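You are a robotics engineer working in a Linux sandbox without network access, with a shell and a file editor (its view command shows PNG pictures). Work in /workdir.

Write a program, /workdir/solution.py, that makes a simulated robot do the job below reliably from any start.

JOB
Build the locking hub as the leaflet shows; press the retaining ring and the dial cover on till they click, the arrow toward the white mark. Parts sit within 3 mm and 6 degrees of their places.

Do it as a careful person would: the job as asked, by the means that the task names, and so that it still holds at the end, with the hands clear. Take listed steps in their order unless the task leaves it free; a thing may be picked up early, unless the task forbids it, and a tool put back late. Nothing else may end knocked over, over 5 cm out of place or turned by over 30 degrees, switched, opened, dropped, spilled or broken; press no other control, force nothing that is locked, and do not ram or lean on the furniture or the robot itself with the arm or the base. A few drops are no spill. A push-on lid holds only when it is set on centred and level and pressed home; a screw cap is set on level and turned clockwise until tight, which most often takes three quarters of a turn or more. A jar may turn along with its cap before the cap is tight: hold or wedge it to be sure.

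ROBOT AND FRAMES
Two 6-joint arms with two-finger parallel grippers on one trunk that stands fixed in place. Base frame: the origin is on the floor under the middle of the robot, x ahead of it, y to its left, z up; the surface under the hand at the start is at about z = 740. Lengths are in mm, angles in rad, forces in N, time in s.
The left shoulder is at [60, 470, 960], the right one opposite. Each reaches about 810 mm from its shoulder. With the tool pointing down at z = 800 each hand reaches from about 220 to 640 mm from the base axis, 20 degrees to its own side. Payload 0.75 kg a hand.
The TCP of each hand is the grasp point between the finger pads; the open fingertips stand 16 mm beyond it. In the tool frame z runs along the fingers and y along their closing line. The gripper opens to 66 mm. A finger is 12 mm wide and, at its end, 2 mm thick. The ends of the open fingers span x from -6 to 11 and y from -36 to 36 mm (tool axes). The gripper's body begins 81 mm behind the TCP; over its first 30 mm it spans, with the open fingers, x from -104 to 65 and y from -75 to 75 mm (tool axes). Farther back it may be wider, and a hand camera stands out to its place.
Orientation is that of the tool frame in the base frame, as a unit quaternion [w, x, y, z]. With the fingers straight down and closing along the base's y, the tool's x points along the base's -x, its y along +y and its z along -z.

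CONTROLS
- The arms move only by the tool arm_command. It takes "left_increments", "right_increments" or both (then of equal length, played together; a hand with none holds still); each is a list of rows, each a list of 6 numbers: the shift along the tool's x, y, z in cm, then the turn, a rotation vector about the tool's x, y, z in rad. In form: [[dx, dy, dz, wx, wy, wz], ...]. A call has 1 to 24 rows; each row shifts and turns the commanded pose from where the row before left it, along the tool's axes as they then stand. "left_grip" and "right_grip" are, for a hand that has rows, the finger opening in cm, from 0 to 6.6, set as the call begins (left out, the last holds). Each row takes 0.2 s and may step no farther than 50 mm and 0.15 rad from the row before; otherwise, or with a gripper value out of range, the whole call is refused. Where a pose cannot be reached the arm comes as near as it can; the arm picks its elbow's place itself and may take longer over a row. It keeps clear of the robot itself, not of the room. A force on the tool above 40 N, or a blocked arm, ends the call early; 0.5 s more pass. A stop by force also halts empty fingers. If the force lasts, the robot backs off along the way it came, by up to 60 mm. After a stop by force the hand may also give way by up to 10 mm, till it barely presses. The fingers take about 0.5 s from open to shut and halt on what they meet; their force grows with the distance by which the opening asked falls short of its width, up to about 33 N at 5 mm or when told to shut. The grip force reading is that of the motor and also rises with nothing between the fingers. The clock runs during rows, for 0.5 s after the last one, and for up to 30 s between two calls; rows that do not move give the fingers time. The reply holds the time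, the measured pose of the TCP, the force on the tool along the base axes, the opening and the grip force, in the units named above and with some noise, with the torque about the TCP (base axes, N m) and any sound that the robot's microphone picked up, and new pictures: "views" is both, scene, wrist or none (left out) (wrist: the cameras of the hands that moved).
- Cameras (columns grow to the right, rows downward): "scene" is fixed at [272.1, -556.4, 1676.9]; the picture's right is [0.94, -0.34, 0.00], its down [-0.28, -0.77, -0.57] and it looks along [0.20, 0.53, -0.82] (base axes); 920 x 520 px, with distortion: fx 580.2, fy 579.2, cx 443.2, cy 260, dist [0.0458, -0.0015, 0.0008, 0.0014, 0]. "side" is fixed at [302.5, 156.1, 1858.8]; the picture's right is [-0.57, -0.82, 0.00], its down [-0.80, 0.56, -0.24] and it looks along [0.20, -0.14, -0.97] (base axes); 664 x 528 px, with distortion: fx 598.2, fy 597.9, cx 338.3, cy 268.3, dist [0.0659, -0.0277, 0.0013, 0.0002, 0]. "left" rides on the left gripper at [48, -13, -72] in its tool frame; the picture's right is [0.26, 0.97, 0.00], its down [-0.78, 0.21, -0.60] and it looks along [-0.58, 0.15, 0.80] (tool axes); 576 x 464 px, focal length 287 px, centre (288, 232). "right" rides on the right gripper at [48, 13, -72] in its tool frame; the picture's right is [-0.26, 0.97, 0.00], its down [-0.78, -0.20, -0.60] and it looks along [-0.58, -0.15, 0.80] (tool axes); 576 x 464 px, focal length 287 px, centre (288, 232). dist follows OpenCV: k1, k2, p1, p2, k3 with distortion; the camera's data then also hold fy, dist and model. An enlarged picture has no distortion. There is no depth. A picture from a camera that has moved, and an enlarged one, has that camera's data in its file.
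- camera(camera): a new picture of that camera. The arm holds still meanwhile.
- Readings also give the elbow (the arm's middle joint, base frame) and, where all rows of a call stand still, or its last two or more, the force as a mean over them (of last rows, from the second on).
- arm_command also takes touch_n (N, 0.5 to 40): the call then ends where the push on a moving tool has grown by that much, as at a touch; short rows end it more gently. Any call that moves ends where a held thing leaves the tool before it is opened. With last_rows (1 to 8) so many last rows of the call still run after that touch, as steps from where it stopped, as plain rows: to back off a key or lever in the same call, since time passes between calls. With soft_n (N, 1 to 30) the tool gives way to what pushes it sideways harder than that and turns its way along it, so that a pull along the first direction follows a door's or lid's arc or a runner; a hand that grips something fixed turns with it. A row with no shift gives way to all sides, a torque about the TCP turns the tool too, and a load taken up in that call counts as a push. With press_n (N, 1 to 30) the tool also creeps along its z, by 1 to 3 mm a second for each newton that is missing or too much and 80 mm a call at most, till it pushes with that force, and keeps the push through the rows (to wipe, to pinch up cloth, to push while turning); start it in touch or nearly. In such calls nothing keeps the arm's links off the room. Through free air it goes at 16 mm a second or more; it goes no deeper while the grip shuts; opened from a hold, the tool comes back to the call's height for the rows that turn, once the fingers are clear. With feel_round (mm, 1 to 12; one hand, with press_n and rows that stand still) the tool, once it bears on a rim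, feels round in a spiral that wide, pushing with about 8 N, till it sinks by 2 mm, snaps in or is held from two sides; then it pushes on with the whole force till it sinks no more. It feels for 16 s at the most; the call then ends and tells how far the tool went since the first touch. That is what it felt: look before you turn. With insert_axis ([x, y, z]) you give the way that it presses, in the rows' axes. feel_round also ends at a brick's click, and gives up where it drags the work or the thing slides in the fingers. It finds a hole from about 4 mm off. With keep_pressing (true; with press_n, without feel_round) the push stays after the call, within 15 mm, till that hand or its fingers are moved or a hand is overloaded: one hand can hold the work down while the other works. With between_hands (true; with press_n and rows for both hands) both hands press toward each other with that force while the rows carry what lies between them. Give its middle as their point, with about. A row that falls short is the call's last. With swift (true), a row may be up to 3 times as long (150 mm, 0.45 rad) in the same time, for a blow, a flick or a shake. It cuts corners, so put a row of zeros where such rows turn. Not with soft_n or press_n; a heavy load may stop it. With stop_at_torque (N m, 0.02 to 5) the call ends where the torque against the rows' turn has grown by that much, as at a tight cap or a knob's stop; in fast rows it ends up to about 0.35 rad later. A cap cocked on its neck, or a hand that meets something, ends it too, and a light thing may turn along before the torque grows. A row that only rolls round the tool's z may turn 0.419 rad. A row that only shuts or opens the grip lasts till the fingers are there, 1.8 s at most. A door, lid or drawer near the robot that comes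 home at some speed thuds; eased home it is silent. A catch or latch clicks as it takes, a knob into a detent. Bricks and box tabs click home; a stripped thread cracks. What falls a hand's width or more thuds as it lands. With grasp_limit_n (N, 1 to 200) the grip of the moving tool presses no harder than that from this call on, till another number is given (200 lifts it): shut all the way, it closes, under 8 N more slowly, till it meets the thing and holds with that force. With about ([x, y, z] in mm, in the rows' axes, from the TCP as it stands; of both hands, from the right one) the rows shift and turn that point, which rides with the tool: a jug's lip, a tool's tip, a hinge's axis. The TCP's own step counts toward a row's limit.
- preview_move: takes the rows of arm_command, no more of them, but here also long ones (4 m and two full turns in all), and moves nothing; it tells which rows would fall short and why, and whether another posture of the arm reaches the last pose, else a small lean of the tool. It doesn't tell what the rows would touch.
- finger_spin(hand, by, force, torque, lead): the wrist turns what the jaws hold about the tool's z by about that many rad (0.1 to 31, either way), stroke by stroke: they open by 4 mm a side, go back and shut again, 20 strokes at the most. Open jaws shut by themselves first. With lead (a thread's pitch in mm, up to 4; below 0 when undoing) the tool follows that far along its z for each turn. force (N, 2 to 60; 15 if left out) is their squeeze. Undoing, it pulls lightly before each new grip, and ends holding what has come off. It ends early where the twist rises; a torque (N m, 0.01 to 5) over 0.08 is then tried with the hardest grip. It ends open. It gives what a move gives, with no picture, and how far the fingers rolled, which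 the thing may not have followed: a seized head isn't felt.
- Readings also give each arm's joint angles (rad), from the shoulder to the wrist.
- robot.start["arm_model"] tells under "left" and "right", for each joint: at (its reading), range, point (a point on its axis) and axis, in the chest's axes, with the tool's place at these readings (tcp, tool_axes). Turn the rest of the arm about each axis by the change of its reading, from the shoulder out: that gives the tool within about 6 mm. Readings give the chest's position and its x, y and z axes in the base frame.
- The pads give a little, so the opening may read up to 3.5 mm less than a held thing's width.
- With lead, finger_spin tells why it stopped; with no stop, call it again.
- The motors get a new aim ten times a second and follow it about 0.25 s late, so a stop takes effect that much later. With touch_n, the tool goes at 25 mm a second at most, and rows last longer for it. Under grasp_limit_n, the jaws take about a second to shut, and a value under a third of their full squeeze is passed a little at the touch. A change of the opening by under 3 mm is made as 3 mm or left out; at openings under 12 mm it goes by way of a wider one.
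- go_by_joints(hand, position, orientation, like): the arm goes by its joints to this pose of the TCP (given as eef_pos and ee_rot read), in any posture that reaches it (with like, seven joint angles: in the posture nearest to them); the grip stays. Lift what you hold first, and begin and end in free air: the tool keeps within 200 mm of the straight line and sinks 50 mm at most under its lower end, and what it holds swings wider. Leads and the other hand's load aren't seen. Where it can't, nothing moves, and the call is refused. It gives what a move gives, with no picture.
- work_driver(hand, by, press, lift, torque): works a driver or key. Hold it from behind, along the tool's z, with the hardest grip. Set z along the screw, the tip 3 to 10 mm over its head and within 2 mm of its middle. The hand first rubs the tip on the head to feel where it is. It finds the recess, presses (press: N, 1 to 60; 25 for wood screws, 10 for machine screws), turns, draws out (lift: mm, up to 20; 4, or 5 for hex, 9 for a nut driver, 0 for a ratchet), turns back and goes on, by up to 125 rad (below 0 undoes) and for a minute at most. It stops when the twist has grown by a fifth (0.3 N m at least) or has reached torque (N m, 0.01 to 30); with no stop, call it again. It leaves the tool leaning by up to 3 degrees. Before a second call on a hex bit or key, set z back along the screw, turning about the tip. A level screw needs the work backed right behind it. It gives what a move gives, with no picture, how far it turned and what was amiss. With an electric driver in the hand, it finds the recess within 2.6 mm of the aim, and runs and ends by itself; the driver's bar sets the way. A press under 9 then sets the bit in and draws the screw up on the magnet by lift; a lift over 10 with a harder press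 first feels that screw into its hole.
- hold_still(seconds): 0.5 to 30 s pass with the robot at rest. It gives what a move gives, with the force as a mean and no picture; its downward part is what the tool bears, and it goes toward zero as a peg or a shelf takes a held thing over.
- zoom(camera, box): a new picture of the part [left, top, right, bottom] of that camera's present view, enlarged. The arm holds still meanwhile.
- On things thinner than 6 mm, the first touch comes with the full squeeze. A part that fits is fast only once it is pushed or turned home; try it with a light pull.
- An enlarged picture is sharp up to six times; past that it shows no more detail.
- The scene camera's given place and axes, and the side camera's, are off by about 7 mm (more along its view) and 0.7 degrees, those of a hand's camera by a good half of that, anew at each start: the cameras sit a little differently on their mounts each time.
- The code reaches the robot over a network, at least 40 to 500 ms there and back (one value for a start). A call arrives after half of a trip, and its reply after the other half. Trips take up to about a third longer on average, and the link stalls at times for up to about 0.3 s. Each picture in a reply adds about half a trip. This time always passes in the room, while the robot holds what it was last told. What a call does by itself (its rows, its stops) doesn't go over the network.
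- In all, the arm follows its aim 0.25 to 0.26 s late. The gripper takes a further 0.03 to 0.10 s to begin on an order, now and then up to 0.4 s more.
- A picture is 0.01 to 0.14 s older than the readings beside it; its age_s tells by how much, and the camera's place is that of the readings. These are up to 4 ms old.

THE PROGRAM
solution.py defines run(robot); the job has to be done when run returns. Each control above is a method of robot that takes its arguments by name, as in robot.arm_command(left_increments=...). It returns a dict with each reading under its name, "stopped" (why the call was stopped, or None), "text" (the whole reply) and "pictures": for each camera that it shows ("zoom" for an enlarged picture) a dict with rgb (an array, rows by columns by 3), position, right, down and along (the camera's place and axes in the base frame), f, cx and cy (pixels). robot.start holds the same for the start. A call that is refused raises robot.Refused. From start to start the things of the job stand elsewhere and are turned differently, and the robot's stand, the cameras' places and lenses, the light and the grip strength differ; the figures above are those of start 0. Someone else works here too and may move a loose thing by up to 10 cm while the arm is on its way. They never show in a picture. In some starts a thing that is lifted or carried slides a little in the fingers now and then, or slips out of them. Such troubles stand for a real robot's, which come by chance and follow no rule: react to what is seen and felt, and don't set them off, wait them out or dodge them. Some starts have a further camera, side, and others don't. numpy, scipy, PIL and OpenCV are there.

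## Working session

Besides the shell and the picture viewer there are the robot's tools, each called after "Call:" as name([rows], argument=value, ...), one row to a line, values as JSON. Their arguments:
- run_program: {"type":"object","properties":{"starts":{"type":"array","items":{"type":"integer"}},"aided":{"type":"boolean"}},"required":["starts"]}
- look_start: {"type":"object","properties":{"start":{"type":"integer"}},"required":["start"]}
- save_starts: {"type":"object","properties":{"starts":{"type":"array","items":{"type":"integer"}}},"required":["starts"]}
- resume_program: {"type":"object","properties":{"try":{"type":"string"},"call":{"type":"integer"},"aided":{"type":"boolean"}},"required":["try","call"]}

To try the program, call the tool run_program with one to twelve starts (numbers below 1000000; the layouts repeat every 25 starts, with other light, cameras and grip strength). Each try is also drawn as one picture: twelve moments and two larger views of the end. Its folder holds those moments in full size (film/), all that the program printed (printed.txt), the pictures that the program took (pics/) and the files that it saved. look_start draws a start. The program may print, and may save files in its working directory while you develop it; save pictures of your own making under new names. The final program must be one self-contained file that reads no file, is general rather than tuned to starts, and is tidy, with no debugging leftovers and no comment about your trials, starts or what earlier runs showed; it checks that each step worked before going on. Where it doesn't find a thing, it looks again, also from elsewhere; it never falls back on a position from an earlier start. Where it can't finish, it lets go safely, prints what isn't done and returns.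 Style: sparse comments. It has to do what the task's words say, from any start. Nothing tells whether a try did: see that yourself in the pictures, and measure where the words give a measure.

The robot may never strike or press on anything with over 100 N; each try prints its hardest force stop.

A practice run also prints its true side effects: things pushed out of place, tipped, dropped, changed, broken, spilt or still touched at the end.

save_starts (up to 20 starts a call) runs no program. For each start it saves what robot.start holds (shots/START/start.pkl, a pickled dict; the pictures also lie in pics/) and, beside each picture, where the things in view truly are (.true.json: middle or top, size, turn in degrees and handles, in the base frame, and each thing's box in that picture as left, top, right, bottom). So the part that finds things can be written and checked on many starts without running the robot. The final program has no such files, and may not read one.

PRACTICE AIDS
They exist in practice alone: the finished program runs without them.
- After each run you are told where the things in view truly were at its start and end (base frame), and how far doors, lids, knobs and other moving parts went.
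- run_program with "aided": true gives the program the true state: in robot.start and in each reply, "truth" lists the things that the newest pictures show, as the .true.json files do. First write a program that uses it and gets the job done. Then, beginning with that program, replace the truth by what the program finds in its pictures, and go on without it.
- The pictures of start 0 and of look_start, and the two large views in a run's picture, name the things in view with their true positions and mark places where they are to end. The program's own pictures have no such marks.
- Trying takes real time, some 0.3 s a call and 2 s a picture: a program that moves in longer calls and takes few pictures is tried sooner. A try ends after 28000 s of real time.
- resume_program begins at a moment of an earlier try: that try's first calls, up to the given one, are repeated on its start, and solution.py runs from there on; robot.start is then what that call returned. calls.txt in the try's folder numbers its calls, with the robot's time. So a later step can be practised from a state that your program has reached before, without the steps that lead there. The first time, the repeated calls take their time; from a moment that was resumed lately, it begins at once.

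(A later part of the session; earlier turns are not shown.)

```bash
cd /workdir/dev; cat cfg.json; wc -l src/*.py dbg.py; cat src/p0.py src/p1.py
```

```text
{"noside":1}
   59 src/p0.py
  126 src/p1.py
  358 src/p2.py
  108 src/p3.py
  188 src/p4.py
  462 src/p5.py
  116 dbg.py
 1417 total
"""Builds the locking hub. Lengths are in mm, angles in rad, poses are 4 x 4 matrices in the base frame."""
import cv2
import numpy as np
from numpy.linalg import inv, norm
from scipy.spatial.transform import Rotation

DEG = np.pi / 180
UP = np.array([0.0, 0.0, 1.0])
TABLE = 740.0


    """A step didn't work and is worth another try."""


class Failed(Exception):
    """The job can't be finished."""


def pose(at=(0, 0, 0), turn=(0, 0, 0)):
    m = np.eye(4)
    m[:3, :3] = cv2.Rodrigues(np.array(turn, float))[0]
    m[:3, 3] = at
    return m


def spin(angle):
    return pose(turn=(0, 0, angle))


def rotvec(m):
    return Rotation.from_matrix(m[:3, :3]).as_rotvec()


def apply(m, points):
    return np.asarray(points, float) @ m[:3, :3].T + m[:3, 3]


def raised(m, height):
    return pose((0, 0, height)) @ m


def heading(m):
    return np.arctan2(m[1, 0] - m[0, 1], m[0, 0] + m[1, 1])


def tilt(m):
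    return np.arccos(np.clip(m[2, 2], -1, 1))


def level(m):
    return pose(m[:3, 3], (0, 0, heading(m)))


def between(a, b, t):
    m = a @ pose(turn=t * rotvec(inv(a) @ b))
    m[:3, 3] = a[:3, 3] + t * (b[:3, 3] - a[:3, 3])
    return m


class Arm:
    """Kinematics and motion of one arm. Friction makes each joint trail its aim, so the aim is set ahead by that much."""

    AXES = (2, 1, 1, 0, 1, 0)
    STIFFNESS = np.array([80, 115, 150, 60, 60, 20]) * 1000.0
    FLANGE = pose(turn=(0, np.pi / 2, 0))

    def __init__(self, robot, side):
        self.robot, self.side = robot, side
        model = robot.start['arm_model'][side]
        joints = np.array(model['point']) + robot.start['chest position']
        tcp = np.array(model['tcp']) + robot.start['chest position']
        self.shoulder = joints[1]
        self.links = (0, norm(joints[3] - joints[1]), norm(joints[5] - joints[3]), 0, norm(tcp - joints[5]), 0)
        self.clicked = False
        self.read(robot.start)
        self.aim = self.q.copy()

    def forward(self, q):
        """Tool pose, Jacobian and joint places."""
        m, axes, places = pose(self.shoulder), [], []
        for axis, angle, length in zip(self.AXES, q, self.links):
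            axes.append(m[:3, axis])
            places.append(m[:3, 3])
            m = m @ pose(turn=np.eye(3)[axis] * angle) @ pose((length, 0, 0))
        axes, places = np.array(axes), np.array(places)
        return m @ self.FLANGE, np.vstack([np.cross(axes, m[:3, 3] - places).T, axes.T]), places

    def inverse(self, goal):
        """Joint angles for a tool pose; a pose that is too far gives a stretched elbow."""
        _, upper, fore, _, hand, _ = self.links
        d = goal[:3, 3] - hand * goal[:3, 2] - self.shoulder
        bend = np.arccos(np.clip((d @ d - upper ** 2 - fore ** 2) / (2 * upper * fore), -1, 1))
        waist = np.arctan2(d[1], d[0])
        pitch = -np.arctan2(d[2], norm(d[:2])) - np.arctan2(fore * np.sin(bend), upper + fore * np.cos(bend))
        w = inv(spin(waist) @ pose(turn=(0, pitch + bend, 0))) @ goal @ self.FLANGE.T
        return np.array([waist, pitch, bend, np.arctan2(w[1, 0], -w[2, 0]), np.arccos(np.clip(w[0, 0], -1, 1)),
                         np.arctan2(w[0, 1], w[0, 2])])

    def read(self, reply):
        self.reply = reply
        w, x, y, z = reply[self.side + '_ee_rot']
        self.tool = pose(reply[self.side + '_eef_pos'], Rotation.from_quat([x, y, z, w]).as_rotvec())
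        self.q = self.inverse(self.tool)
        self.width = reply[self.side + '_width']
        self.force = np.array(reply[self.side + '_ft_force'])
        self.clicked |= any(line.startswith('heard') and ('snap' in line or 'click' in line) for line in reply['text'].split('\n'))

    def lag(self, q, way):
        """How far the aim of each joint lies ahead of it while it moves in the given way."""
        radius = norm(self.forward(q)[2][4, :2] - self.shoulder[:2])
        lifting = 0.005 + 0.000063 * radius
        return way * np.array([0.003, 0.012 if way[1] > 0 else lifting, 0.008, 0.002, 0.006, 0.002])

    def send(self, aims, grip=None, **options):
        rows, m = [], self.forward(self.aim)[0]
        for aim in aims:
            start, goal = m, self.forward(aim)[0]
            step = inv(start) @ goal
            count = int(max(norm(step[:3, 3]) / 48, norm(rotvec(step)) / 0.14)) + 1
            for i in range(1, count + 1):
                n = between(start, goal, i / count)
                step, m = inv(m) @ n, n
                rows.append(np.r_[step[:3, 3] / 10, rotvec(step)].tolist())
        if grip is not None:
            options[self.side + '_grip'] = float(np.clip(grip, 0, 66)) / 10
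        self.aim = np.array(aims[-1])
        for i in range(0, len(rows), 24):
            self.read(self.robot.arm_command(**{self.side + '_increments': rows[i:i + 24]}, **options))
            if self.reply['stopped']:
                self.aim = self.q
                break

    def follow(self, path, **options):
        """Runs through joint positions in free air; where the joints end tells where their aim lies."""
        last, way, run, aims = self.q, np.zeros(6), np.zeros(6), []
        for q in path:
            step = q - last
            now = np.where(abs(step) > 0.001, np.sign(step), way)
            run = run * (now == way) + abs(step)
            aims.append(q + np.where(now != 0, self.lag(q, now), self.aim - self.q))
            last, way = q, now
        self.send(aims, **options)
        if not self.reply['stopped']:
            lead = np.clip(self.aim - self.q, self.lag(last, -np.ones(6)), self.lag(last, np.ones(6)))
            self.aim = self.q + np.where(run > 0.02, self.lag(last, way), lead)

    def straight(self, start, goal, step=25):
        count = int(max(norm(goal[:3, 3] - start[:3, 3]), 250 * norm(rotvec(inv(start) @ goal))) / step) + 1
        return [self.inverse(between(start, goal, i / count)) for i in range(1, count + 1)]

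    def line(self, *goals, step=25, **options):
        self.follow([q for a, b in zip((self.tool,) + goals, goals) for q in self.straight(a, b, step)], **options)

    def within_reach(self, goal):
        """The pose, drawn back toward the shoulder if it lies too far."""
        d = goal[:3, 3] - self.links[4] * goal[:3, 2] - self.shoulder
        most = np.sqrt(max((self.links[1] + self.links[2] - 5) ** 2 - d[2] ** 2, 1))
        return pose((*(d[:2] * min(0, most / norm(d[:2]) - 1)), 0)) @ goal

    def steer(self, aside, down):
        """A small step down and aside. The hand swings about the wrist, whose joints have the least friction."""
        hand = self.links[4] * self.tool[:3, 2]
        turn = np.cross(UP, (*aside, 0)) / hand[2]
        step = np.linalg.solve(self.forward(self.q)[1], np.r_[aside, np.cross(turn, hand)[2] - down, turn])
        aim = self.aim + step
        aim[1] = max(aim[1], self.q[1] + 0.004)
        self.send([(self.aim + aim) / 2, aim])

    def press(self, force):
        """Sets the aim ahead so that the tool pushes straight down with about this force."""
        missing = np.array([0, 0, force]) - self.mean_force()
        self.send([self.aim - self.forward(self.q)[1][:3].T @ (missing * (0.25, 0.25, 0.8)) / self.STIFFNESS] * 4)

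    def mean_force(self):
        return np.array(self.reply.get(self.side + '_mean force', self.force))

    def grip(self, width, **options):
        self.send([self.aim], grip=width, **options)

    def facing(self, at, lean, swing=0.0):
        """Tool pose at a place, leaning away from the shoulder, with the camera on the near side."""
        d = np.subtract(at, self.shoulder)
        return pose(at, (0, 0, np.arctan2(d[1], d[0]) + swing)) @ pose(turn=(0, np.pi - lean, 0))
```

```bash
cd /workdir/dev; cat src/p2.py src/p3.py
```

```text
def circle(radius, z, at=(0, 0)):
    a = np.linspace(0, 2 * np.pi, int(8 + 2 * round(radius / 5) * 5), endpoint=False)
    c, s = np.cos(a), np.sin(a)
    return np.c_[at[0] + radius * c, at[1] + radius * s, z + 0 * a, -s, c, 0 * a, 0 * a]


def stroke(a, b, count):
    along = np.subtract(b, a)
    t = np.linspace(0, 1, count + 2)[1:-1, None]
    return np.c_[a + t * along, np.tile(along / norm(along), (count, 1)), 0 * t]


def polyline(corners, z, count):
    return np.vstack([stroke((*a, z), (*b, z), count) for a, b in zip(corners, corners[1:])])


def toothed(root, tip, width, count, phase=0.0):
    h = width / 2
    foot, edge = np.sqrt(root ** 2 - h ** 2), np.arcsin(h / root)
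    a = np.linspace(edge, 2 * np.pi / count - edge, 2 + 36 // count)[1:-1]
    tooth = np.vstack([polyline([(foot, -h), (tip, -h), (tip, h), (foot, h)], 0, 3),
                       np.c_[root * np.cos(a), root * np.sin(a), 0 * a, -np.sin(a), np.cos(a), 0 * a, 0 * a]])
    turns = [spin(phase + 2 * np.pi * k / count) for k in range(count)]
    return np.vstack([np.c_[apply(m, tooth[:, :3]), apply(m, tooth[:, 3:6]), tooth[:, 6]] for m in turns])


def bevelled(wall, size):
    """The top edge of a wall with a chamfer; the size is below zero for the wall of a hole."""
    outward = np.cross(wall[:, 3:6], UP)
    return np.c_[wall[:, :3] - size * outward, wall[:, 3:6] * np.sign(size), np.full(len(wall), abs(size))]


def around(radius, count, phase=0.0):
    return [(radius * np.cos(a), radius * np.sin(a)) for a in phase + np.arange(count) * 2 * np.pi / count]


# Colours beside that of the table: log(red / green) and log(blue / green), and how much these vary.
GREY = (-0.12, 0.2), (0.07, 0.09)
BRASS = (0.03, -0.15), (0.25, 0.45)
GREEN = (-0.6, -0.24), (0.25, 0.2)
YELLOW = (0, -0.75), (0.12, 0.3)
RED = (1, 0.15), (0.4, 0.25)


class Shape:
    """Edges (point, tangent, chamfer) and a body of upright tubes (x, y, inner, outer, bottom, top); z = 0 is the top face."""

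    def __init__(self, edges, tubes, period=0.0, tint=GREY):
        self.edges = np.vstack(edges)
        self.tubes = np.array(tubes, float)
        self.period, self.tint = period, np.array(tint)
        self.height = -self.tubes[:, 4].min()
        self.radius = (norm(self.tubes[:, :2], axis=1) + self.tubes[:, 3]).max()

    def hull(self, place, margin=0.0):
        """Points round the body."""
        return apply(place, [(x, y, z) for x, y in around(self.radius + margin, 12) for z in (-self.height, self.tubes[:, 5].max())])

    def hides(self, place, points, eye, margin):
        """Which points lie behind the body, seen from the eye."""
        p, e = apply(inv(place), points)[:, None], apply(inv(place), eye)
        ray = e - p
        inner, outer, bottom, top = self.tubes[:, 2:].T
        first = np.maximum((bottom - margin - p[..., 2]) / ray[..., 2], 0)
        last = (top + margin - p[..., 2]) / ray[..., 2]
        start, run = p[..., :2] - self.tubes[:, :2], ray[..., :2]
        nearest = np.clip(-(start * run).sum(2) / (run * run).sum(2), first, last)
        a, b, c = (norm(start + t[..., None] * run, axis=2) for t in (first, last, nearest))
        return ((last > first) & (c < outer + margin) & (np.maximum(a, b) > inner - margin)).any(1)


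def annulus(inner, outer, height, tint, inner_chamfer=0.1, outer_chamfer=0.1, foot=0.0):
    return Shape([bevelled(circle(outer, 0), outer_chamfer), bevelled(circle(inner, 0), -inner_chamfer),
                  circle(outer, foot + outer_chamfer - height), circle(inner, foot + inner_chamfer - height)],
                 [(0, 0, inner, outer, -height, 0)], tint=tint)


STUDS = around(81.1, 8, 22.5 * DEG)
HUB = Shape([bevelled(circle(50, 0), 0.85), bevelled(toothed(37.9, 43.45, 13, 6, 30 * DEG), -0.85), circle(50, -32.2),
             bevelled(circle(12.7, 3.5), 1.1)], [(0, 0, 37.9, 50, -33, 0), (0, 0, 0, 12.7, -33, 3.5)], 60 * DEG)
STUD_EDGES = np.vstack([bevelled(circle(6.8, -23, at), 1.8) for at in STUDS])
STUDDED_HUB = Shape([HUB.edges, STUD_EDGES], [*HUB.tubes] + [(x, y, 0, 6.8, -56, -24) for x, y in STUDS], np.pi)
COVERED_HUB = Shape([STUD_EDGES, circle(50, -32.2), circle(96.6, -55.7)], STUDDED_HUB.tubes, np.pi)
WASHER = annulus(16.25, 27, 4, BRASS, 0.8)
GEAR = Shape([bevelled(toothed(22.25, 25.85, 5.1, 12), 0.7), bevelled(toothed(13.2, 15.9, 7.1, 6), -0.7)],
             [(0, 0, 13, 25.5, -26, 0)], 60 * DEG)
RING = annulus(13.1, 20, 5, BRASS, 0.8, 0.3)
RETURN_SPRING = annulus(29, 31.5, 14, GREEN, foot=0.8)
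CLUTCH = Shape([bevelled(toothed(37.25, 42.5, 11.65, 6), 0.7), bevelled(toothed(22.75, 26.35, 6.5, 12), -0.7)],
               [(0, 0, 22.7, 37.3, -12, 0)] + [(x, y, 0, 6.2, -12, 0) for x, y in around(37.5, 6)], 60 * DEG)
CUP = Shape([bevelled(circle(31, 0), 0.5), circle(31, -15.2), bevelled(circle(11.9, 10.3), 1.5)],
            [(0, 0, 0, 31, -16, 0), (0, 0, 0, 11.9, 0, 9)])
DIAL_SPRING = annulus(13, 15, 12, YELLOW, foot=0.6)
DIAL = Shape([polyline([(26.1, 6.2), (-26.1, 6.2), (-26.1, -6.2), (26.1, -6.2), (26.1, 6.2)], 18.1, 10),
              polyline([(8, 5), (8, -5), (22.5, 0), (8, 5)], 18.1, 7)], [(x, 0, 0, 6.4, 0, 18) for x in range(-21, 22, 7)], 2 * np.pi)
COVER = Shape([circle(46, 0), circle(50, -3), circle(50, -26.8), circle(27.7, 0.3), DIAL.edges],
              [(0, 0, 0, 50, -27, -3), (0, 0, 0, 46, -4, 0), (0, 0, 0, 27.3, 0, 3), (0, 0, 0, 37, -34, -27), *DIAL.tubes], np.pi, RED)
RAILS = Shape([bevelled(polyline([(-30, y - 4), (30, y - 4), (30, y + 4), (-30, y + 4), (-30, y - 4)], 0, 12), 0.8) for y in (-13, 13)],
              [(x, y, 0, 4, -10, 0) for x in range(-26, 27, 13) for y in (-13, 13)], np.pi)


def finger(side, width, depth):
    """Corners of a finger's section at a depth behind its tip, in the tool frame."""
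    return [(x, side * (width / 2 + y), 16 - depth) for x in (-1.45 - 0.326 * depth, 8.1 + 0.2 * depth)
            for y in (0, 2 + 0.45 * depth)]


class View:
    """A picture with its camera; finds shapes in it by their edges."""

    def __init__(self, picture, correction=np.eye(4), table=None):
        self.image = picture['rgb'].astype(np.float32)
        self.camera = pose(picture['position'])
        self.camera[:3, :3] = Rotation.from_matrix(np.c_[picture['right'], picture['down'], picture['along']]).as_matrix()
        self.camera = correction @ self.camera
        self.focal = np.array([picture['f'], picture.get('fy', picture['f'])])
        self.centre = np.array([picture['cx'], picture['cy']]) - 0.5
        self.distortion = picture.get('dist')
        self.clear = np.ones(self.image.shape[:2], np.uint8)
        self.table, self.cache = table, {}

    @property
    def eye(self):
        return self.camera[:3, 3]

    def project(self, points):
        c = (points - self.eye) @ self.camera[:3, :3]
        xy = np.clip(c[..., :2] / np.maximum(c[..., 2:], 1), -9, 9)
        if self.distortion is not None:
            r2 = np.minimum((xy ** 2).sum(-1, keepdims=True), 1.5)
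            xy = xy * (1 + self.distortion[0] * r2 + self.distortion[1] * r2 ** 2)
        return xy * self.focal + self.centre

    def sample(self, image, pixels):
        pixels = pixels.astype(np.float32)
        return cv2.remap(image, pixels.reshape(len(pixels), -1, 2), None, cv2.INTER_LINEAR,
                         borderMode=cv2.BORDER_REPLICATE).reshape(pixels.shape[:-1] + image.shape[2:])

    def open_at(self, pixels):
        size = np.array(self.clear.shape[::-1])
        inside = ((pixels > 2) & (pixels < size - 3)).all(-1)
        u, v = np.moveaxis(np.clip(pixels, 0, size - 1).astype(int), -1, 0)
        return inside & (self.clear[v, u] > 0)

    def box(self, points):
        """A box for an enlarged picture that holds the points."""
        size = np.array(self.clear.shape[::-1])
        pixels = np.clip(self.project(np.asarray(points)), 0, size)
        half = size / 2 * np.clip((np.ptp(pixels, axis=0) / size).max(), 0.17, 1)
        middle = np.clip((pixels.max(0) + pixels.min(0)) / 2, half, size - half)
        return [int(x) for x in (*(middle - half), *(middle + half))]

    def mask_fingers(self, hand, width):
        for side in (-1, 1):
            corners = self.project(apply(hand, finger(side, width, -1) + finger(side, width, 70)))
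            hull = cv2.convexHull(corners.astype(np.int32))
            cv2.fillConvexPoly(self.clear, hull, 0)
            cv2.polylines(self.clear, [hull], True, 0, int(self.focal[0] / 40) + 1)

    def shown(self, shape, place, others=()):
        """The edges of a shape that are in sight."""
        points = apply(place, shape.edges[:, :3])
        seen = self.open_at(self.project(points)) & ~shape.hides(place, points, self.eye, -0.25)
        for other, at in others:
            seen &= ~other.hides(at, points, self.eye, 0.8)
        return seen

    def trace(self, edges, place):
        """Where edges lie in the picture, their normals there, and how wide their chamfers show along these."""
        points, tangents = edges[:, :3], edges[:, 3:6]
        outward = np.cross(tangents, UP)
        pixels = self.project(apply(place, points))
        along = self.project(apply(place, points + 0.1 * tangents)) - pixels
        normals = along[:, ::-1] * [1, -1] / (norm(along, axis=1, keepdims=True) + 1e-9)
        foot = self.project(apply(place, points + edges[:, 6:] * (outward - UP))) - pixels
        facing = ((apply(inv(place), self.eye) - points) * (outward + UP)).sum(1) > 0
        return pixels, normals, (foot * normals).sum(1) * facing

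    def scale(self, place):
        return self.focal[0] / norm(place[:3, 3] - self.eye)

    def blurred(self, sigma):
        octaves = round(3 * np.log2(max(sigma, 0.7) / 0.7)) / 3
        if octaves not in self.cache:
            self.cache[octaves] = cv2.GaussianBlur(self.image, (0, 0), 0.7 * 2 ** octaves)
        return self.cache[octaves]

    def likeness(self, shape, colours):
        return np.exp(-(((chroma(colours) - self.table - shape.tint[0]) / shape.tint[1]) ** 2).sum(-1) / 2)

    def colours(self, place, points):
        """The colours at those points that are in the picture."""
        pixels = self.project(apply(place, points))
        return self.sample(self.blurred(0.7), pixels)[self.open_at(pixels)]

    def has_colour(self, shape, place):
        likeness = self.likeness(shape, self.colours(place, circle(shape.tubes[0, 2:4].mean(), 0)[:, :3]))
        return likeness.sum() > 0.12 * len(likeness)

    def is_board(self, colours):
        red, blue = np.moveaxis(chroma(colours) - self.table, -1, 0)
        return (red < -0.3) & (blue > 0.5) & (colours[..., 2] > 30)

    def bare_share(self, shape, place):
        """How much of what lies close round a shape is table or parts board."""
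        points = np.vstack([circle(shape.radius + gap, -shape.height)[:, :3] for gap in (6, 13)])
        colours = self.colours(place, points[~shape.hides(place, apply(place, points), self.eye, 2)])
        return ((abs(chroma(colours) - self.table).max(-1) < 0.16) | self.is_board(colours)).sum() / (len(colours) + 1)

    def score(self, shape, place, others=()):
        """From 0 to 1: how well the picture's edges follow those of the shape."""
        edges = shape.edges[self.shown(shape, place, others)]
        if len(edges) < min(0.15 * len(shape.edges), 30):
            return 0.0
        pixels, normals, band = self.trace(edges, place)
        pixels = np.stack([pixels, pixels + band[:, None] * normals], 1)
        step = max(1.0, 0.35 * self.scale(place))
        image = self.blurred(step * 0.8)
        across, along = (((self.sample(image, pixels + step * d) - self.sample(image, pixels - step * d)) ** 2).sum(2)
                         for d in (normals[:, None], normals[:, None, ::-1] * [1, -1]))
        merit = (across - along) / (across + along + 12 ** 2)
        return merit[np.arange(len(edges)), (across + along).argmax(1)].sum() / (len(edges) + 8)

    def nearest_edges(self, pixels, normals, band, reach):
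        """Along each normal, where the clearest edge near the expected one is, and how clear it is."""
        offsets = band[:, None] / 2 + (reach + abs(band[:, None]) / 2) * np.linspace(-1, 1, 41)
        line = pixels[:, None] + offsets[..., None] * normals[:, None]
        sigma = max(reach / 7, 0.7)
        slope = norm(np.gradient(self.sample(self.blurred(sigma), line), axis=1), axis=2)
        slope *= self.open_at(line) * sigma / (offsets[:, 1:2] - offsets[:, :1])
        beyond = np.maximum(abs(offsets - band[:, None] / 2) - abs(band[:, None]) / 2, 0)
        crest = np.pad((slope[:, 1:-1] >= slope[:, 2:]) & (slope[:, 1:-1] > slope[:, :-2]), ((0, 0), (1, 1)))
        best = np.arange(len(line)), (crest * slope * np.exp(-(beyond / reach) ** 2)).argmax(1)
        return line[best], np.minimum((crest * slope)[best] / 6, 1)

    def refine(self, shape, place, spread, ranges, others=(), prior=None):
        """Draws the shape onto the nearest edges. spread: how far position (x, y, z), tilt (x, y) and turn may be off."""
        prior = place if prior is None else prior
        spread = np.array(spread, float)
        for reach in ranges:
            edges = shape.edges[self.shown(shape, place, others)]
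            if len(edges) < 12:
                break
            scale = self.scale(place)
            reach = max(reach * scale, 1.5)
            pixels, normals, band = self.trace(edges, place)
            targets, weight = self.nearest_edges(pixels, normals, band, reach)
            soft = max(reach / 6, 0.12 * scale, 0.3)

            def misfit(m):
                return ((targets - self.project(apply(m, edges[:, :3]))) * normals).sum(1) / soft

            for _ in range(3):
                r = misfit(place)
                jacobian = np.array([(misfit(stepped(place, d)) - r) / 1e-3 for d in np.eye(6) * 1e-3]).T * spread
                r = off_bevel(r, band / soft, max(reach / 3, 1.5) / soft)
                w = weight / (1 + (r / 2) ** 2) / 6
                off = np.r_[place[:3, 3] - prior[:3, 3], rotvec(place @ inv(prior))] / np.maximum(spread, 1e-9)
                step = np.linalg.solve(jacobian.T * w @ jacobian + np.eye(6), jacobian.T * w @ r + off * (spread > 0))
                place = stepped(place, -step * spread)
        return place

    def locate(self, shape, guess, reach, spread, others=(), turn=None, heights=(0,)):
        """The best place of a shape near a guess, and its score."""
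        best = 0.0, guess
        spread = (*spread[:3], spread[3], spread[3], 0.1 * (shape.period > 0))
        for cell in (0.7, 1.5):
            cell = max(cell, 0.8 / self.scale(guess), reach / 70)
            for height in heights:
                for place in self.search(shape, raised(guess, height), reach, cell, others, turn):
                    place = self.refine(shape, place, spread, (3.5 * cell, 2.5 * cell, 1.7 * cell), others)
                    if self.score(shape, place, others) > max(best[0] - 0.25, 0.15):
                        place = self.refine(shape, place, spread, (1.5, 1, 0.7, 0.5, 0.4), others)
                        best = max(best, (self.score(shape, place, others), place), key=lambda found: found[0])
                if best[0] > 0.7:
                    return best
        return best

    def plan(self, centre, reach, cell):
        """The picture as seen from above on the level plane through a centre, and where it is known."""
        x, y = (np.arange(-int(r / cell), int(r / cell) + 1) * cell for r in reach)
        pixels = self.project(centre + np.stack(np.broadcast_arrays(x[:, None], y, 0), -1))
        image = self.blurred(0.4 * cell * self.scale(pose(centre)))
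        return self.sample(image, pixels), self.open_at(pixels)

    def scan(self, shape, centre, reach, cell=1.5):
        """Places in a wide level field that have the round outline and the colour of a shape, the likeliest first."""
        image, known = self.plan(centre, np.add(reach, shape.radius), cell)
        span = np.arange(-int(shape.radius / cell) - 2, int(shape.radius / cell) + 3) * cell
        z = span[:, None] + 1j * span
        walls = shape.tubes[0, 2:4]
        outline, face = (sum(np.exp(-((abs(z) - r) / cell) ** 2) for r in radii if r) for radii in (walls, [walls.mean()]))
        outline = outline / outline.sum() * np.exp(2j * np.angle(z))
        field = direction_field(image, known)
        fit = cv2.filter2D(field[..., 0], -1, outline.real) + cv2.filter2D(field[..., 1], -1, outline.imag)
        fit *= cv2.filter2D(cv2.dilate(self.likeness(shape, image) * known, np.ones((3, 3))), -1, face / face.sum())
        middle = (np.array(fit.shape) - 1) / 2
        return [(fit[peak], pose(centre + (*(cell * (peak - middle)), 0))) for peak in peaks(fit, 12, 21) if fit[peak] > 0.04]

    def search(self, shape, place, reach, cell, others=(), turn=None, keep=3):
        """The likeliest places of a shape within reach of a guess, shifted level and turned."""
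        count = int(reach / cell)
        rim = int((shape.radius + 1.5 * shape.height) / cell) + 2
        image, known = self.plan(place[:3, 3], [(count + rim + 0.5) * cell] * 2, cell)
        field = direction_field(image, known)
        step = 2 * cell / shape.radius
        turn = shape.period / 2 if turn is None else min(turn, shape.period / 2)
        best, angles = np.full((2 * count + 1,) * 2, -1.0), np.zeros((2 * count + 1,) * 2)
        for angle in np.arange(-int(turn / step), int(turn / step) + 1) * step:
            m = place @ spin(angle)
            edges = shape.edges[self.shown(shape, m, others)]
            a, b = (apply(m, edges[:, :3] + ahead * edges[:, 3:6]) - self.eye for ahead in (0, 0.1))
            a, b = ((v * (place[2, 3] - self.eye[2]) / v[:, 2:] + self.eye - place[:3, 3])[:, :2] for v in (a, b))
            total = np.zeros(best.shape, np.float32)
            cells = np.clip(np.round(a / cell).astype(int) + rim, 0, 2 * rim)
            for (i, j), twice in zip(cells, 2 * np.arctan2(*(b - a).T[::-1])):
                window = field[i:i + 2 * count + 1, j:j + 2 * count + 1]
                total -= window @ np.float32([np.cos(twice), np.sin(twice)])
            total /= len(edges) + 8
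            angles[total > best], best = angle, np.maximum(best, total)
        return [pose(((i - count) * cell, (j - count) * cell, 0)) @ place @ spin(angles[i, j]) for i, j in peaks(best, keep)]


def chroma(colours):
    logs = np.log(colours + 8)
    return logs[..., ::2] - logs[..., 1:2]


def table_colour(picture):
    image, known = View(picture).plan(np.array([500, -100, TABLE]), (220, 480), 5)
    return chroma(np.median(image[known & (image[..., 0] > 1.1 * image[..., 2]) & (image[..., 0] > 50)], axis=0))


def off_bevel(offset, band, blur):
    """Offsets from the nearer edge of a chamfer, or from its middle where the two blur into one."""
    nearer = np.where(abs(offset - band) < abs(offset), offset - band, offset)
    return np.where(abs(band) > blur, nearer, offset - band / 2)


def stepped(place, step):
    m = pose(turn=step[3:]) @ place
    m[:3, 3] = place[:3, 3] + step[:3]
    return m


def direction_field(image, known):
    """Per cell, the doubled angle of the colour gradient as a vector that is long at clear edges."""
    gx, gy = cv2.Sobel(image, -1, 0, 1) / 4, cv2.Sobel(image, -1, 1, 0) / 4
    xx, yy, xy = (gx * gx).sum(2), (gy * gy).sum(2), (gx * gy).sum(2)
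    known = cv2.erode(known.astype(np.uint8), np.ones((3, 3)))
    return cv2.GaussianBlur(np.dstack([xx - yy, 2 * xy]) * (known / (xx + yy + 20 ** 2))[..., None], (0, 0), 0.8)


def peaks(values, keep, apart=5):
    i, j = np.nonzero(values >= cv2.dilate(values, np.ones((apart, apart))))
    return [(i[k], j[k]) for k in np.argsort(-values[i, j])[:keep]]


FINGER_EDGES = Shape([np.vstack([stroke(finger(side, 66, 0)[k], finger(side, 66, 27)[k], 16) for k in (0, 3)]
                                + [stroke(finger(side, 66, 0)[0], finger(side, 66, 0)[2], 12)]) for side in (-1, 1)],
                     [(0, 0, 0, 0, -99, -99)])
BODY = [(x, y, z) for x in np.linspace(-104, 65, 7) for y in np.linspace(-75, 75, 7) for z in (-81, -111)]
BODY += [(56, y, -66) for y in (-24, 0, 24)]


def gripper_points(width):
    return np.array(BODY + [p for side in (-1, 1) for depth in (0, 5, 10, 20, 35, 50, 70) for p in finger(side, width, depth)])


class Hand(Arm):
    """An arm with its camera. The hand truly lies at the read tool pose times the sag, which is learnt from level things."""

    def __init__(self, robot, side):
        super().__init__(robot, side)
        self.sag = np.eye(4)
        self.lens = View(robot.start['pictures'][side], inv(self.tool))
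        self.table = table_colour(robot.start['pictures'][side])
        self.mount = None
        self.held = None

    @property
    def at(self):
        return self.tool @ self.sag

    def correction(self):
        return self.at @ pose((0, 0, 0) if self.mount is None else self.mount) @ inv(self.tool)

    def look(self, points=None):
        """A new view from the hand's camera, enlarged to the given points."""
        if points is None:
            picture = self.robot.camera(camera=self.side)['pictures'][self.side]
        else:
            picture = self.robot.zoom(camera=self.side, box=self.lens.box(apply(inv(self.correction() @ self.tool), points)))
            picture = picture['pictures']['zoom']
        if self.mount is None:
            self.calibrate(picture)
        view = View(picture, self.correction(), self.table)
        view.mask_fingers(self.at, self.width)
        return view

    def overlooks(self, place):
        """Whether the camera looks steeply enough onto a top face to measure it."""
        x, y, z = apply(inv(place) @ self.at, self.lens.eye)
        return z > 0.28 * np.hypot(x, y)

    def calibrate(self, picture):
        """Finds where the camera sits on its mount from the outline of the open fingers."""
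        view = View(picture, inv(self.tool))
        view.image = np.dstack([3 * np.clip(view.image.max(2), 25, 75)] * 3)
        fits = [view.refine(FINGER_EDGES, pose(shift), (5, 5, 5, 0, 0, 0), (8, 6, 4, 3, 2, 1, 0.7, 0.7))
                for shift in [(0, 0, 0), (4, 0, 3), (-4, 0, -3), (0, 4, 0), (0, -4, 0)]]
        best = max(fits, key=lambda m: view.score(FINGER_EDGES, m))
        if self.width > 65 and view.score(FINGER_EDGES, best) > 0.6:
            self.mount = -best[:3, 3]

    def level_by(self, place, view):
        """Takes a thing that was seen as truly level, corrects the sag, and returns its corrected place."""
        centre = pose(self.at[:3, 3])
        turn = centre @ pose(turn=np.cross(place[:3, 2], UP)) @ inv(centre)
        self.sag = inv(self.tool) @ turn @ self.at
        view.camera = turn @ view.camera
        return turn @ place

    def send(self, aims, grip=None, **options):
        super().send(aims, grip, **options)
        if self.held and self.width < self.held[0].width - 6:
            part = self.held[0]
            self.release(part.width + 4)
            part.place = None
            raise Again(f'the {part.name} is not in the fingers')

    def release(self, opening):
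        (part, grip), self.held = self.held, None
        part.place = self.at @ grip
        self.grip(opening)

    def aimed(self, goal):
        return goal @ inv(self.sag)

    def move(self, *goals, **options):
        self.line(*[self.within_reach(self.aimed(goal)) for goal in goals], **options)

    def offset(self, goal):
        return self.aimed(goal)[:3, 3] - self.tool[:3, 3]

    def descend(self, goal, gate=None, within=0.9, firm=6.0):
        """Steers down onto a goal, passing a gate height over it only when in line; tells whether nothing stopped it."""
        behind = 0
        for _ in range(50):
            error = self.offset(goal)
            height, off = -error[2], norm(error[:2])
            if height < (0.4 if gate else 1.5):
                return True
            down = np.clip(0.8 * height, 1.2, 3)
            if gate and off > within and gate - 0.5 < height < gate + 4:
                down, within = 0, within + 0.1
            self.steer(0.6 * error[:2] * (off > 0.4), down)
            behind = max(0, behind + down - (height + self.offset(goal)[2]) - 0.2)
            if self.reply['stopped'] or behind > 1 and self.force[2] > firm:
                break
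        return False

    def rise(self, height):
        self.move(raised(self.at, min(12, height / 2)), raised(self.at, height), step=10)
```

```bash
cd /workdir/dev; cat src/p4.py
```

```text
LEANS = np.array([-44, -37, -29, -20, -10, 0, 8, 14, 19, 24, 29, 34, 39]) * DEG
FAR_LEANS = np.r_[LEANS, np.array([43, 47, 51, 55, 59, 63, 67]) * DEG]
ANY_WAY = np.arange(0, 360, 15) * DEG
ACROSS_RAILS = np.array([-10, 0, 10, 170, 180, 190]) * DEG
STAND = 175.0


class Part:
    """A part, how it is gripped, and the heights of its top face over the hub's rim as it goes in."""

    def __init__(self, name, shape, width, depth, entry, release, seat, ways=ANY_WAY, turns=ANY_WAY, handle=0.0,
                 wall=0.0, length=None, push=None, clicks=False):
        self.name, self.shape, self.width, self.depth, self.handle, self.wall = name, shape, width, depth, handle, wall
        self.entry, self.release, self.seat, self.push, self.clicks = entry, release, seat, push, clicks
        self.ways, self.turns, self.length = ways, turns, length or width
        self.place, self.missed, self.doubted = None, [], []

    def span(self, grasp):
        return self.length if abs(grasp[0, 1]) > 0.7 else self.width

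    def opening(self, grasp):
        return min(66, self.span(grasp) + (14 if self.wall else 18))

    def grasp(self, way, lean):
        """The hand's pose in the part's frame."""
        hand = pose(turn=(0, np.pi - lean, 0))
        face = apply(hand, [(x, 0, 16 - t) for t in np.arange(0, 20, 0.25)
                            for x in np.linspace(-1.45 - 0.326 * t, 8.1 + 0.2 * t, 20)])
        lowest = face[:, 2].min()
        middle = face[face[:, 2] < lowest + self.depth, 0].mean()
        return spin(way) @ pose((-middle, -self.wall, self.handle - self.depth - lowest)) @ hand


def sixths(phase):
    return (np.arange(0, 360, 60) + phase) * DEG


def make_parts():
    return [
        Part('thrust washer', WASHER, 54, 4.0, entry=7.5, release=-3, seat=-30),
        Part('drive gear', GEAR, 51, 11, entry=29.5, release=5, seat=-3, ways=ANY_WAY[1::2], turns=sixths(30), push=36),
        Part('retaining ring', RING, 40, 4.4, entry=8.5, release=4.7, seat=2, push=31, clicks=True),
        Part('return spring', RETURN_SPRING, 63, 6.5, entry=14, release=3, seat=-20.5),
        Part('clutch ring', CLUTCH, 15, 6, entry=12, release=8.5, seat=-6.5, ways=sixths(0), turns=sixths(30), wall=30, push=58),
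        Part('cam cup', CUP, 24, 8, entry=16, release=10, seat=9, handle=10),
        Part('dial spring', DIAL_SPRING, 30, 7, entry=31, release=22, seat=20.3, push=26),
        Part('dial cover', COVER, 13, 10.5, entry=43, release=29.5, seat=27.3, ways=ANY_WAY[::6], turns=(0,), handle=18,
             length=54, push=0, clicks=True),
    ]


def clearance(points, posts):
    """The least distance from points to upright posts (x, y, radius, top)."""
    near = posts[norm(posts[:, :2] - points[:, :2].mean(0), axis=1) < posts[:, 2] + 200]
    beside = np.hypot(points[:, :1] - near[:, 0], points[:, 1:2] - near[:, 1]) - near[:, 2]
    above = points[:, 2:] - near[:, 3]
    return np.where(np.minimum(beside, above) > 0, np.hypot(beside, above), np.maximum(beside, above)).min(initial=99)


def strain(hand, goal):
    """A cost for the arm's posture at a pose and a little above it."""
    goal = hand.aimed(goal)
    _, shoulder, _, forearm, pitch, roll = hand.inverse(goal)
    bend = hand.inverse(raised(goal, 20))[2]
    if shoulder > -0.165 or bend < 0.25 or not 0.1 < pitch < 2.1 or abs(forearm) > 2.3 or abs(roll) > 2.75:
        return 100
    lean = np.pi - tilt(goal)
    grazing = np.clip(lean - 0.5, 0, 0.25) * (goal[2, 0] < 0)
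    near_limits = np.maximum([(shoulder + 0.27) / 0.025, (0.75 - bend) / 0.16, (0.45 - pitch) / 0.12], 0)
    return (np.r_[near_limits, grazing / 0.1, forearm, roll / 1.5, lean / 0.45] ** 2).sum()


class Planner:
    """Chooses grasps and paths among the things on the table."""

    def __init__(self, hands, parts):
        self.hands, self.parts = hands, parts
        self.hub = None
        self.board = np.zeros((0, 4))

    def posts(self, without=None):
        if self.hub is None:
            return np.array([(500, 0, 900, TABLE + 110)])
        x, y, z = self.hub[:3, 3]
        posts = [(x, y, 50, z + 4), (x, y, 97, z - 55)]
        posts += [(*apply(self.hub, (u, v, 0))[:2], 7, z - 23) for u, v in STUDS]
        posts += [(*apply(self.hub, (u, v, 0))[:2], 22, z - 76) for u in (-86, -60, 60, 86) for v in (-86, -60, 60, 86)]
        for part in self.parts:
            if part is not without and part.place is not None:
                posts += [(*apply(part.place, (u, v, 0))[:2], r, part.place[2, 3] + top + r * np.sin(tilt(part.place)))
                          for u, v, _, r, _, top in part.shape.tubes]
        return np.vstack([posts, self.board])

    def cost(self, hand, goal, width, posts):
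        cost = strain(hand, goal)
        if cost < 100:
            points = apply(goal, gripper_points(width))
            cost += (max(0, 9 - clearance(points, posts)) / 2.5) ** 2
            cost += (max(0, TABLE + 12 - points[:len(BODY), 2].min()) / 3) ** 2
            cost += (max(0, STAND - points[:, 0].min()) / 8) ** 2
        return cost

    def picks(self, hand, part, place, posts, leans=LEANS):
        """The grasps of a part that a hand can take, with their costs."""
        found = []
        for lean in leans:
            base = part.grasp(0, lean)
            for way in part.ways:
                grasp = spin(way) @ base
                cost = self.cost(hand, place @ grasp, part.opening(grasp), posts) + 2 * (part.span(grasp) > part.width)
                cost += 5 * sum(abs(closing @ (place @ grasp)[:3, 1]) > 0.95 for closing in part.missed)
                if cost < 100:
                    found.append((cost, grasp))
        return sorted(found, key=lambda pick: pick[0])

    def best_turn(self, part, grasp):
        """The cost and the turn of the easiest way to set a grasped part in."""
        over = raised(self.hub, part.entry)
        return min((strain(self.hands['right'], over @ spin(turn) @ grasp), turn) for turn in part.turns)

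    def direct(self, part, place, posts):
        best = 200.0, None
        for cost, grasp in self.picks(self.hands['right'], part, place, posts):
            if cost < best[0]:
                best = min(best, (cost + self.best_turn(part, grasp)[0], grasp), key=lambda way: way[0])
        return best

    def free_spots(self, part, posts):
        spots = []
        for x in range(300, 640, 20):
            for y in range(-480, 200, 20):
                room = (np.hypot(posts[:, 0] - x, posts[:, 1] - y) - posts[:, 2]).min() - part.shape.radius
                reach = [norm(hand.shoulder[:2] - (x, y)) for hand in self.hands.values()]
                if room > 15:
                    spots.append((max(0, 60 - room) / 10 + abs(reach[1] - 530) / 25 + max(0, 380 - x) / 50, max(0, reach[0] - 560) / 25, x, y))
        chosen = []
        for key in (lambda spot: spot[0] + spot[1], lambda spot: spot[0]):
            count = len(chosen) + 5
            for spot in sorted(spots, key=key):
                if len(chosen) < count and all(norm(np.subtract(spot[2:], other)) > 45 for other in chosen):
                    chosen.append(spot[2:])
        return chosen

    def plan(self, part):
        """The hand and grasp to take a part with, and a place to set it down at first if it can't go in from there."""
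        posts = self.posts(part)
        cost, grasp = self.direct(part, part.place, posts)
        best = cost, self.hands['right'], grasp, None
        if cost < 9:
            return best[1:]
        if cost >= 100:
            best = 300, self.hands['left' if part.place[1, 3] > 0 else 'right'], None, None
        picks = [(cost, hand, grasp) for hand in self.hands.values()
                 for cost, grasp in self.picks(hand, part, part.place, posts, FAR_LEANS)[:8]]
        period = np.diff(part.turns)[0] if len(part.turns) > 1 else 2 * np.pi
        for x, y in self.free_spots(part, posts):
            for turn in np.arange(0, period - 0.01, 15 * DEG):
                spot = pose((x, y, TABLE + part.shape.height), (0, 0, turn))
                onward = 3 + norm((spot - part.place)[:2, 3]) / 150 + self.direct(part, spot, posts)[0]
                for cost, hand, grasp in picks:
                    for again in part.turns:
                        if onward + cost < best[0]:
                            put = self.cost(hand, spot @ spin(again) @ grasp, part.opening(grasp), posts)
                            if max(onward, put) < 100 and onward + cost + put < best[0]:
                                best = onward + cost + put, hand, grasp, spot @ spin(again)
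        return best[1:]

    def travel(self, hand, *goals):
        """Takes a hand over everything to the first goal and straight on through the others."""
        points = gripper_points(hand.width)
        part, grip = hand.held or (None, None)
        if part:
            points = np.vstack([points, part.shape.hull(grip)])
        posts = np.vstack([self.posts(part), (*hand.shoulder[:2], 2000, TABLE)])
        goals = [hand.within_reach(hand.aimed(goal)) for goal in goals]
        for height in np.arange(min(hand.tool[2, 3], goals[0][2, 3]), 1060, 15):
            start, end = (hand.within_reach(raised(m, max(0, height - m[2, 3]))) for m in (hand.tool, goals[0]))
            a, b = hand.inverse(start), hand.inverse(end)
            count = int(max(abs(b - a)[:3].max() / 0.06, abs(b - a).sum() / 0.14)) + 1
            across = [a + (b - a) * i / count for i in range(count + 1)]
            if min(clearance(apply(hand.forward(q)[0], points), posts) for q in across) > 18:
                break
        path = hand.straight(hand.tool, start) + across[1:]
        hand.follow(path + [q for m, n in zip([end] + goals, goals) for q in hand.straight(m, n, 20)])
        if hand.reply['stopped']:
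            raise Again('the arm was stopped on its way')
```

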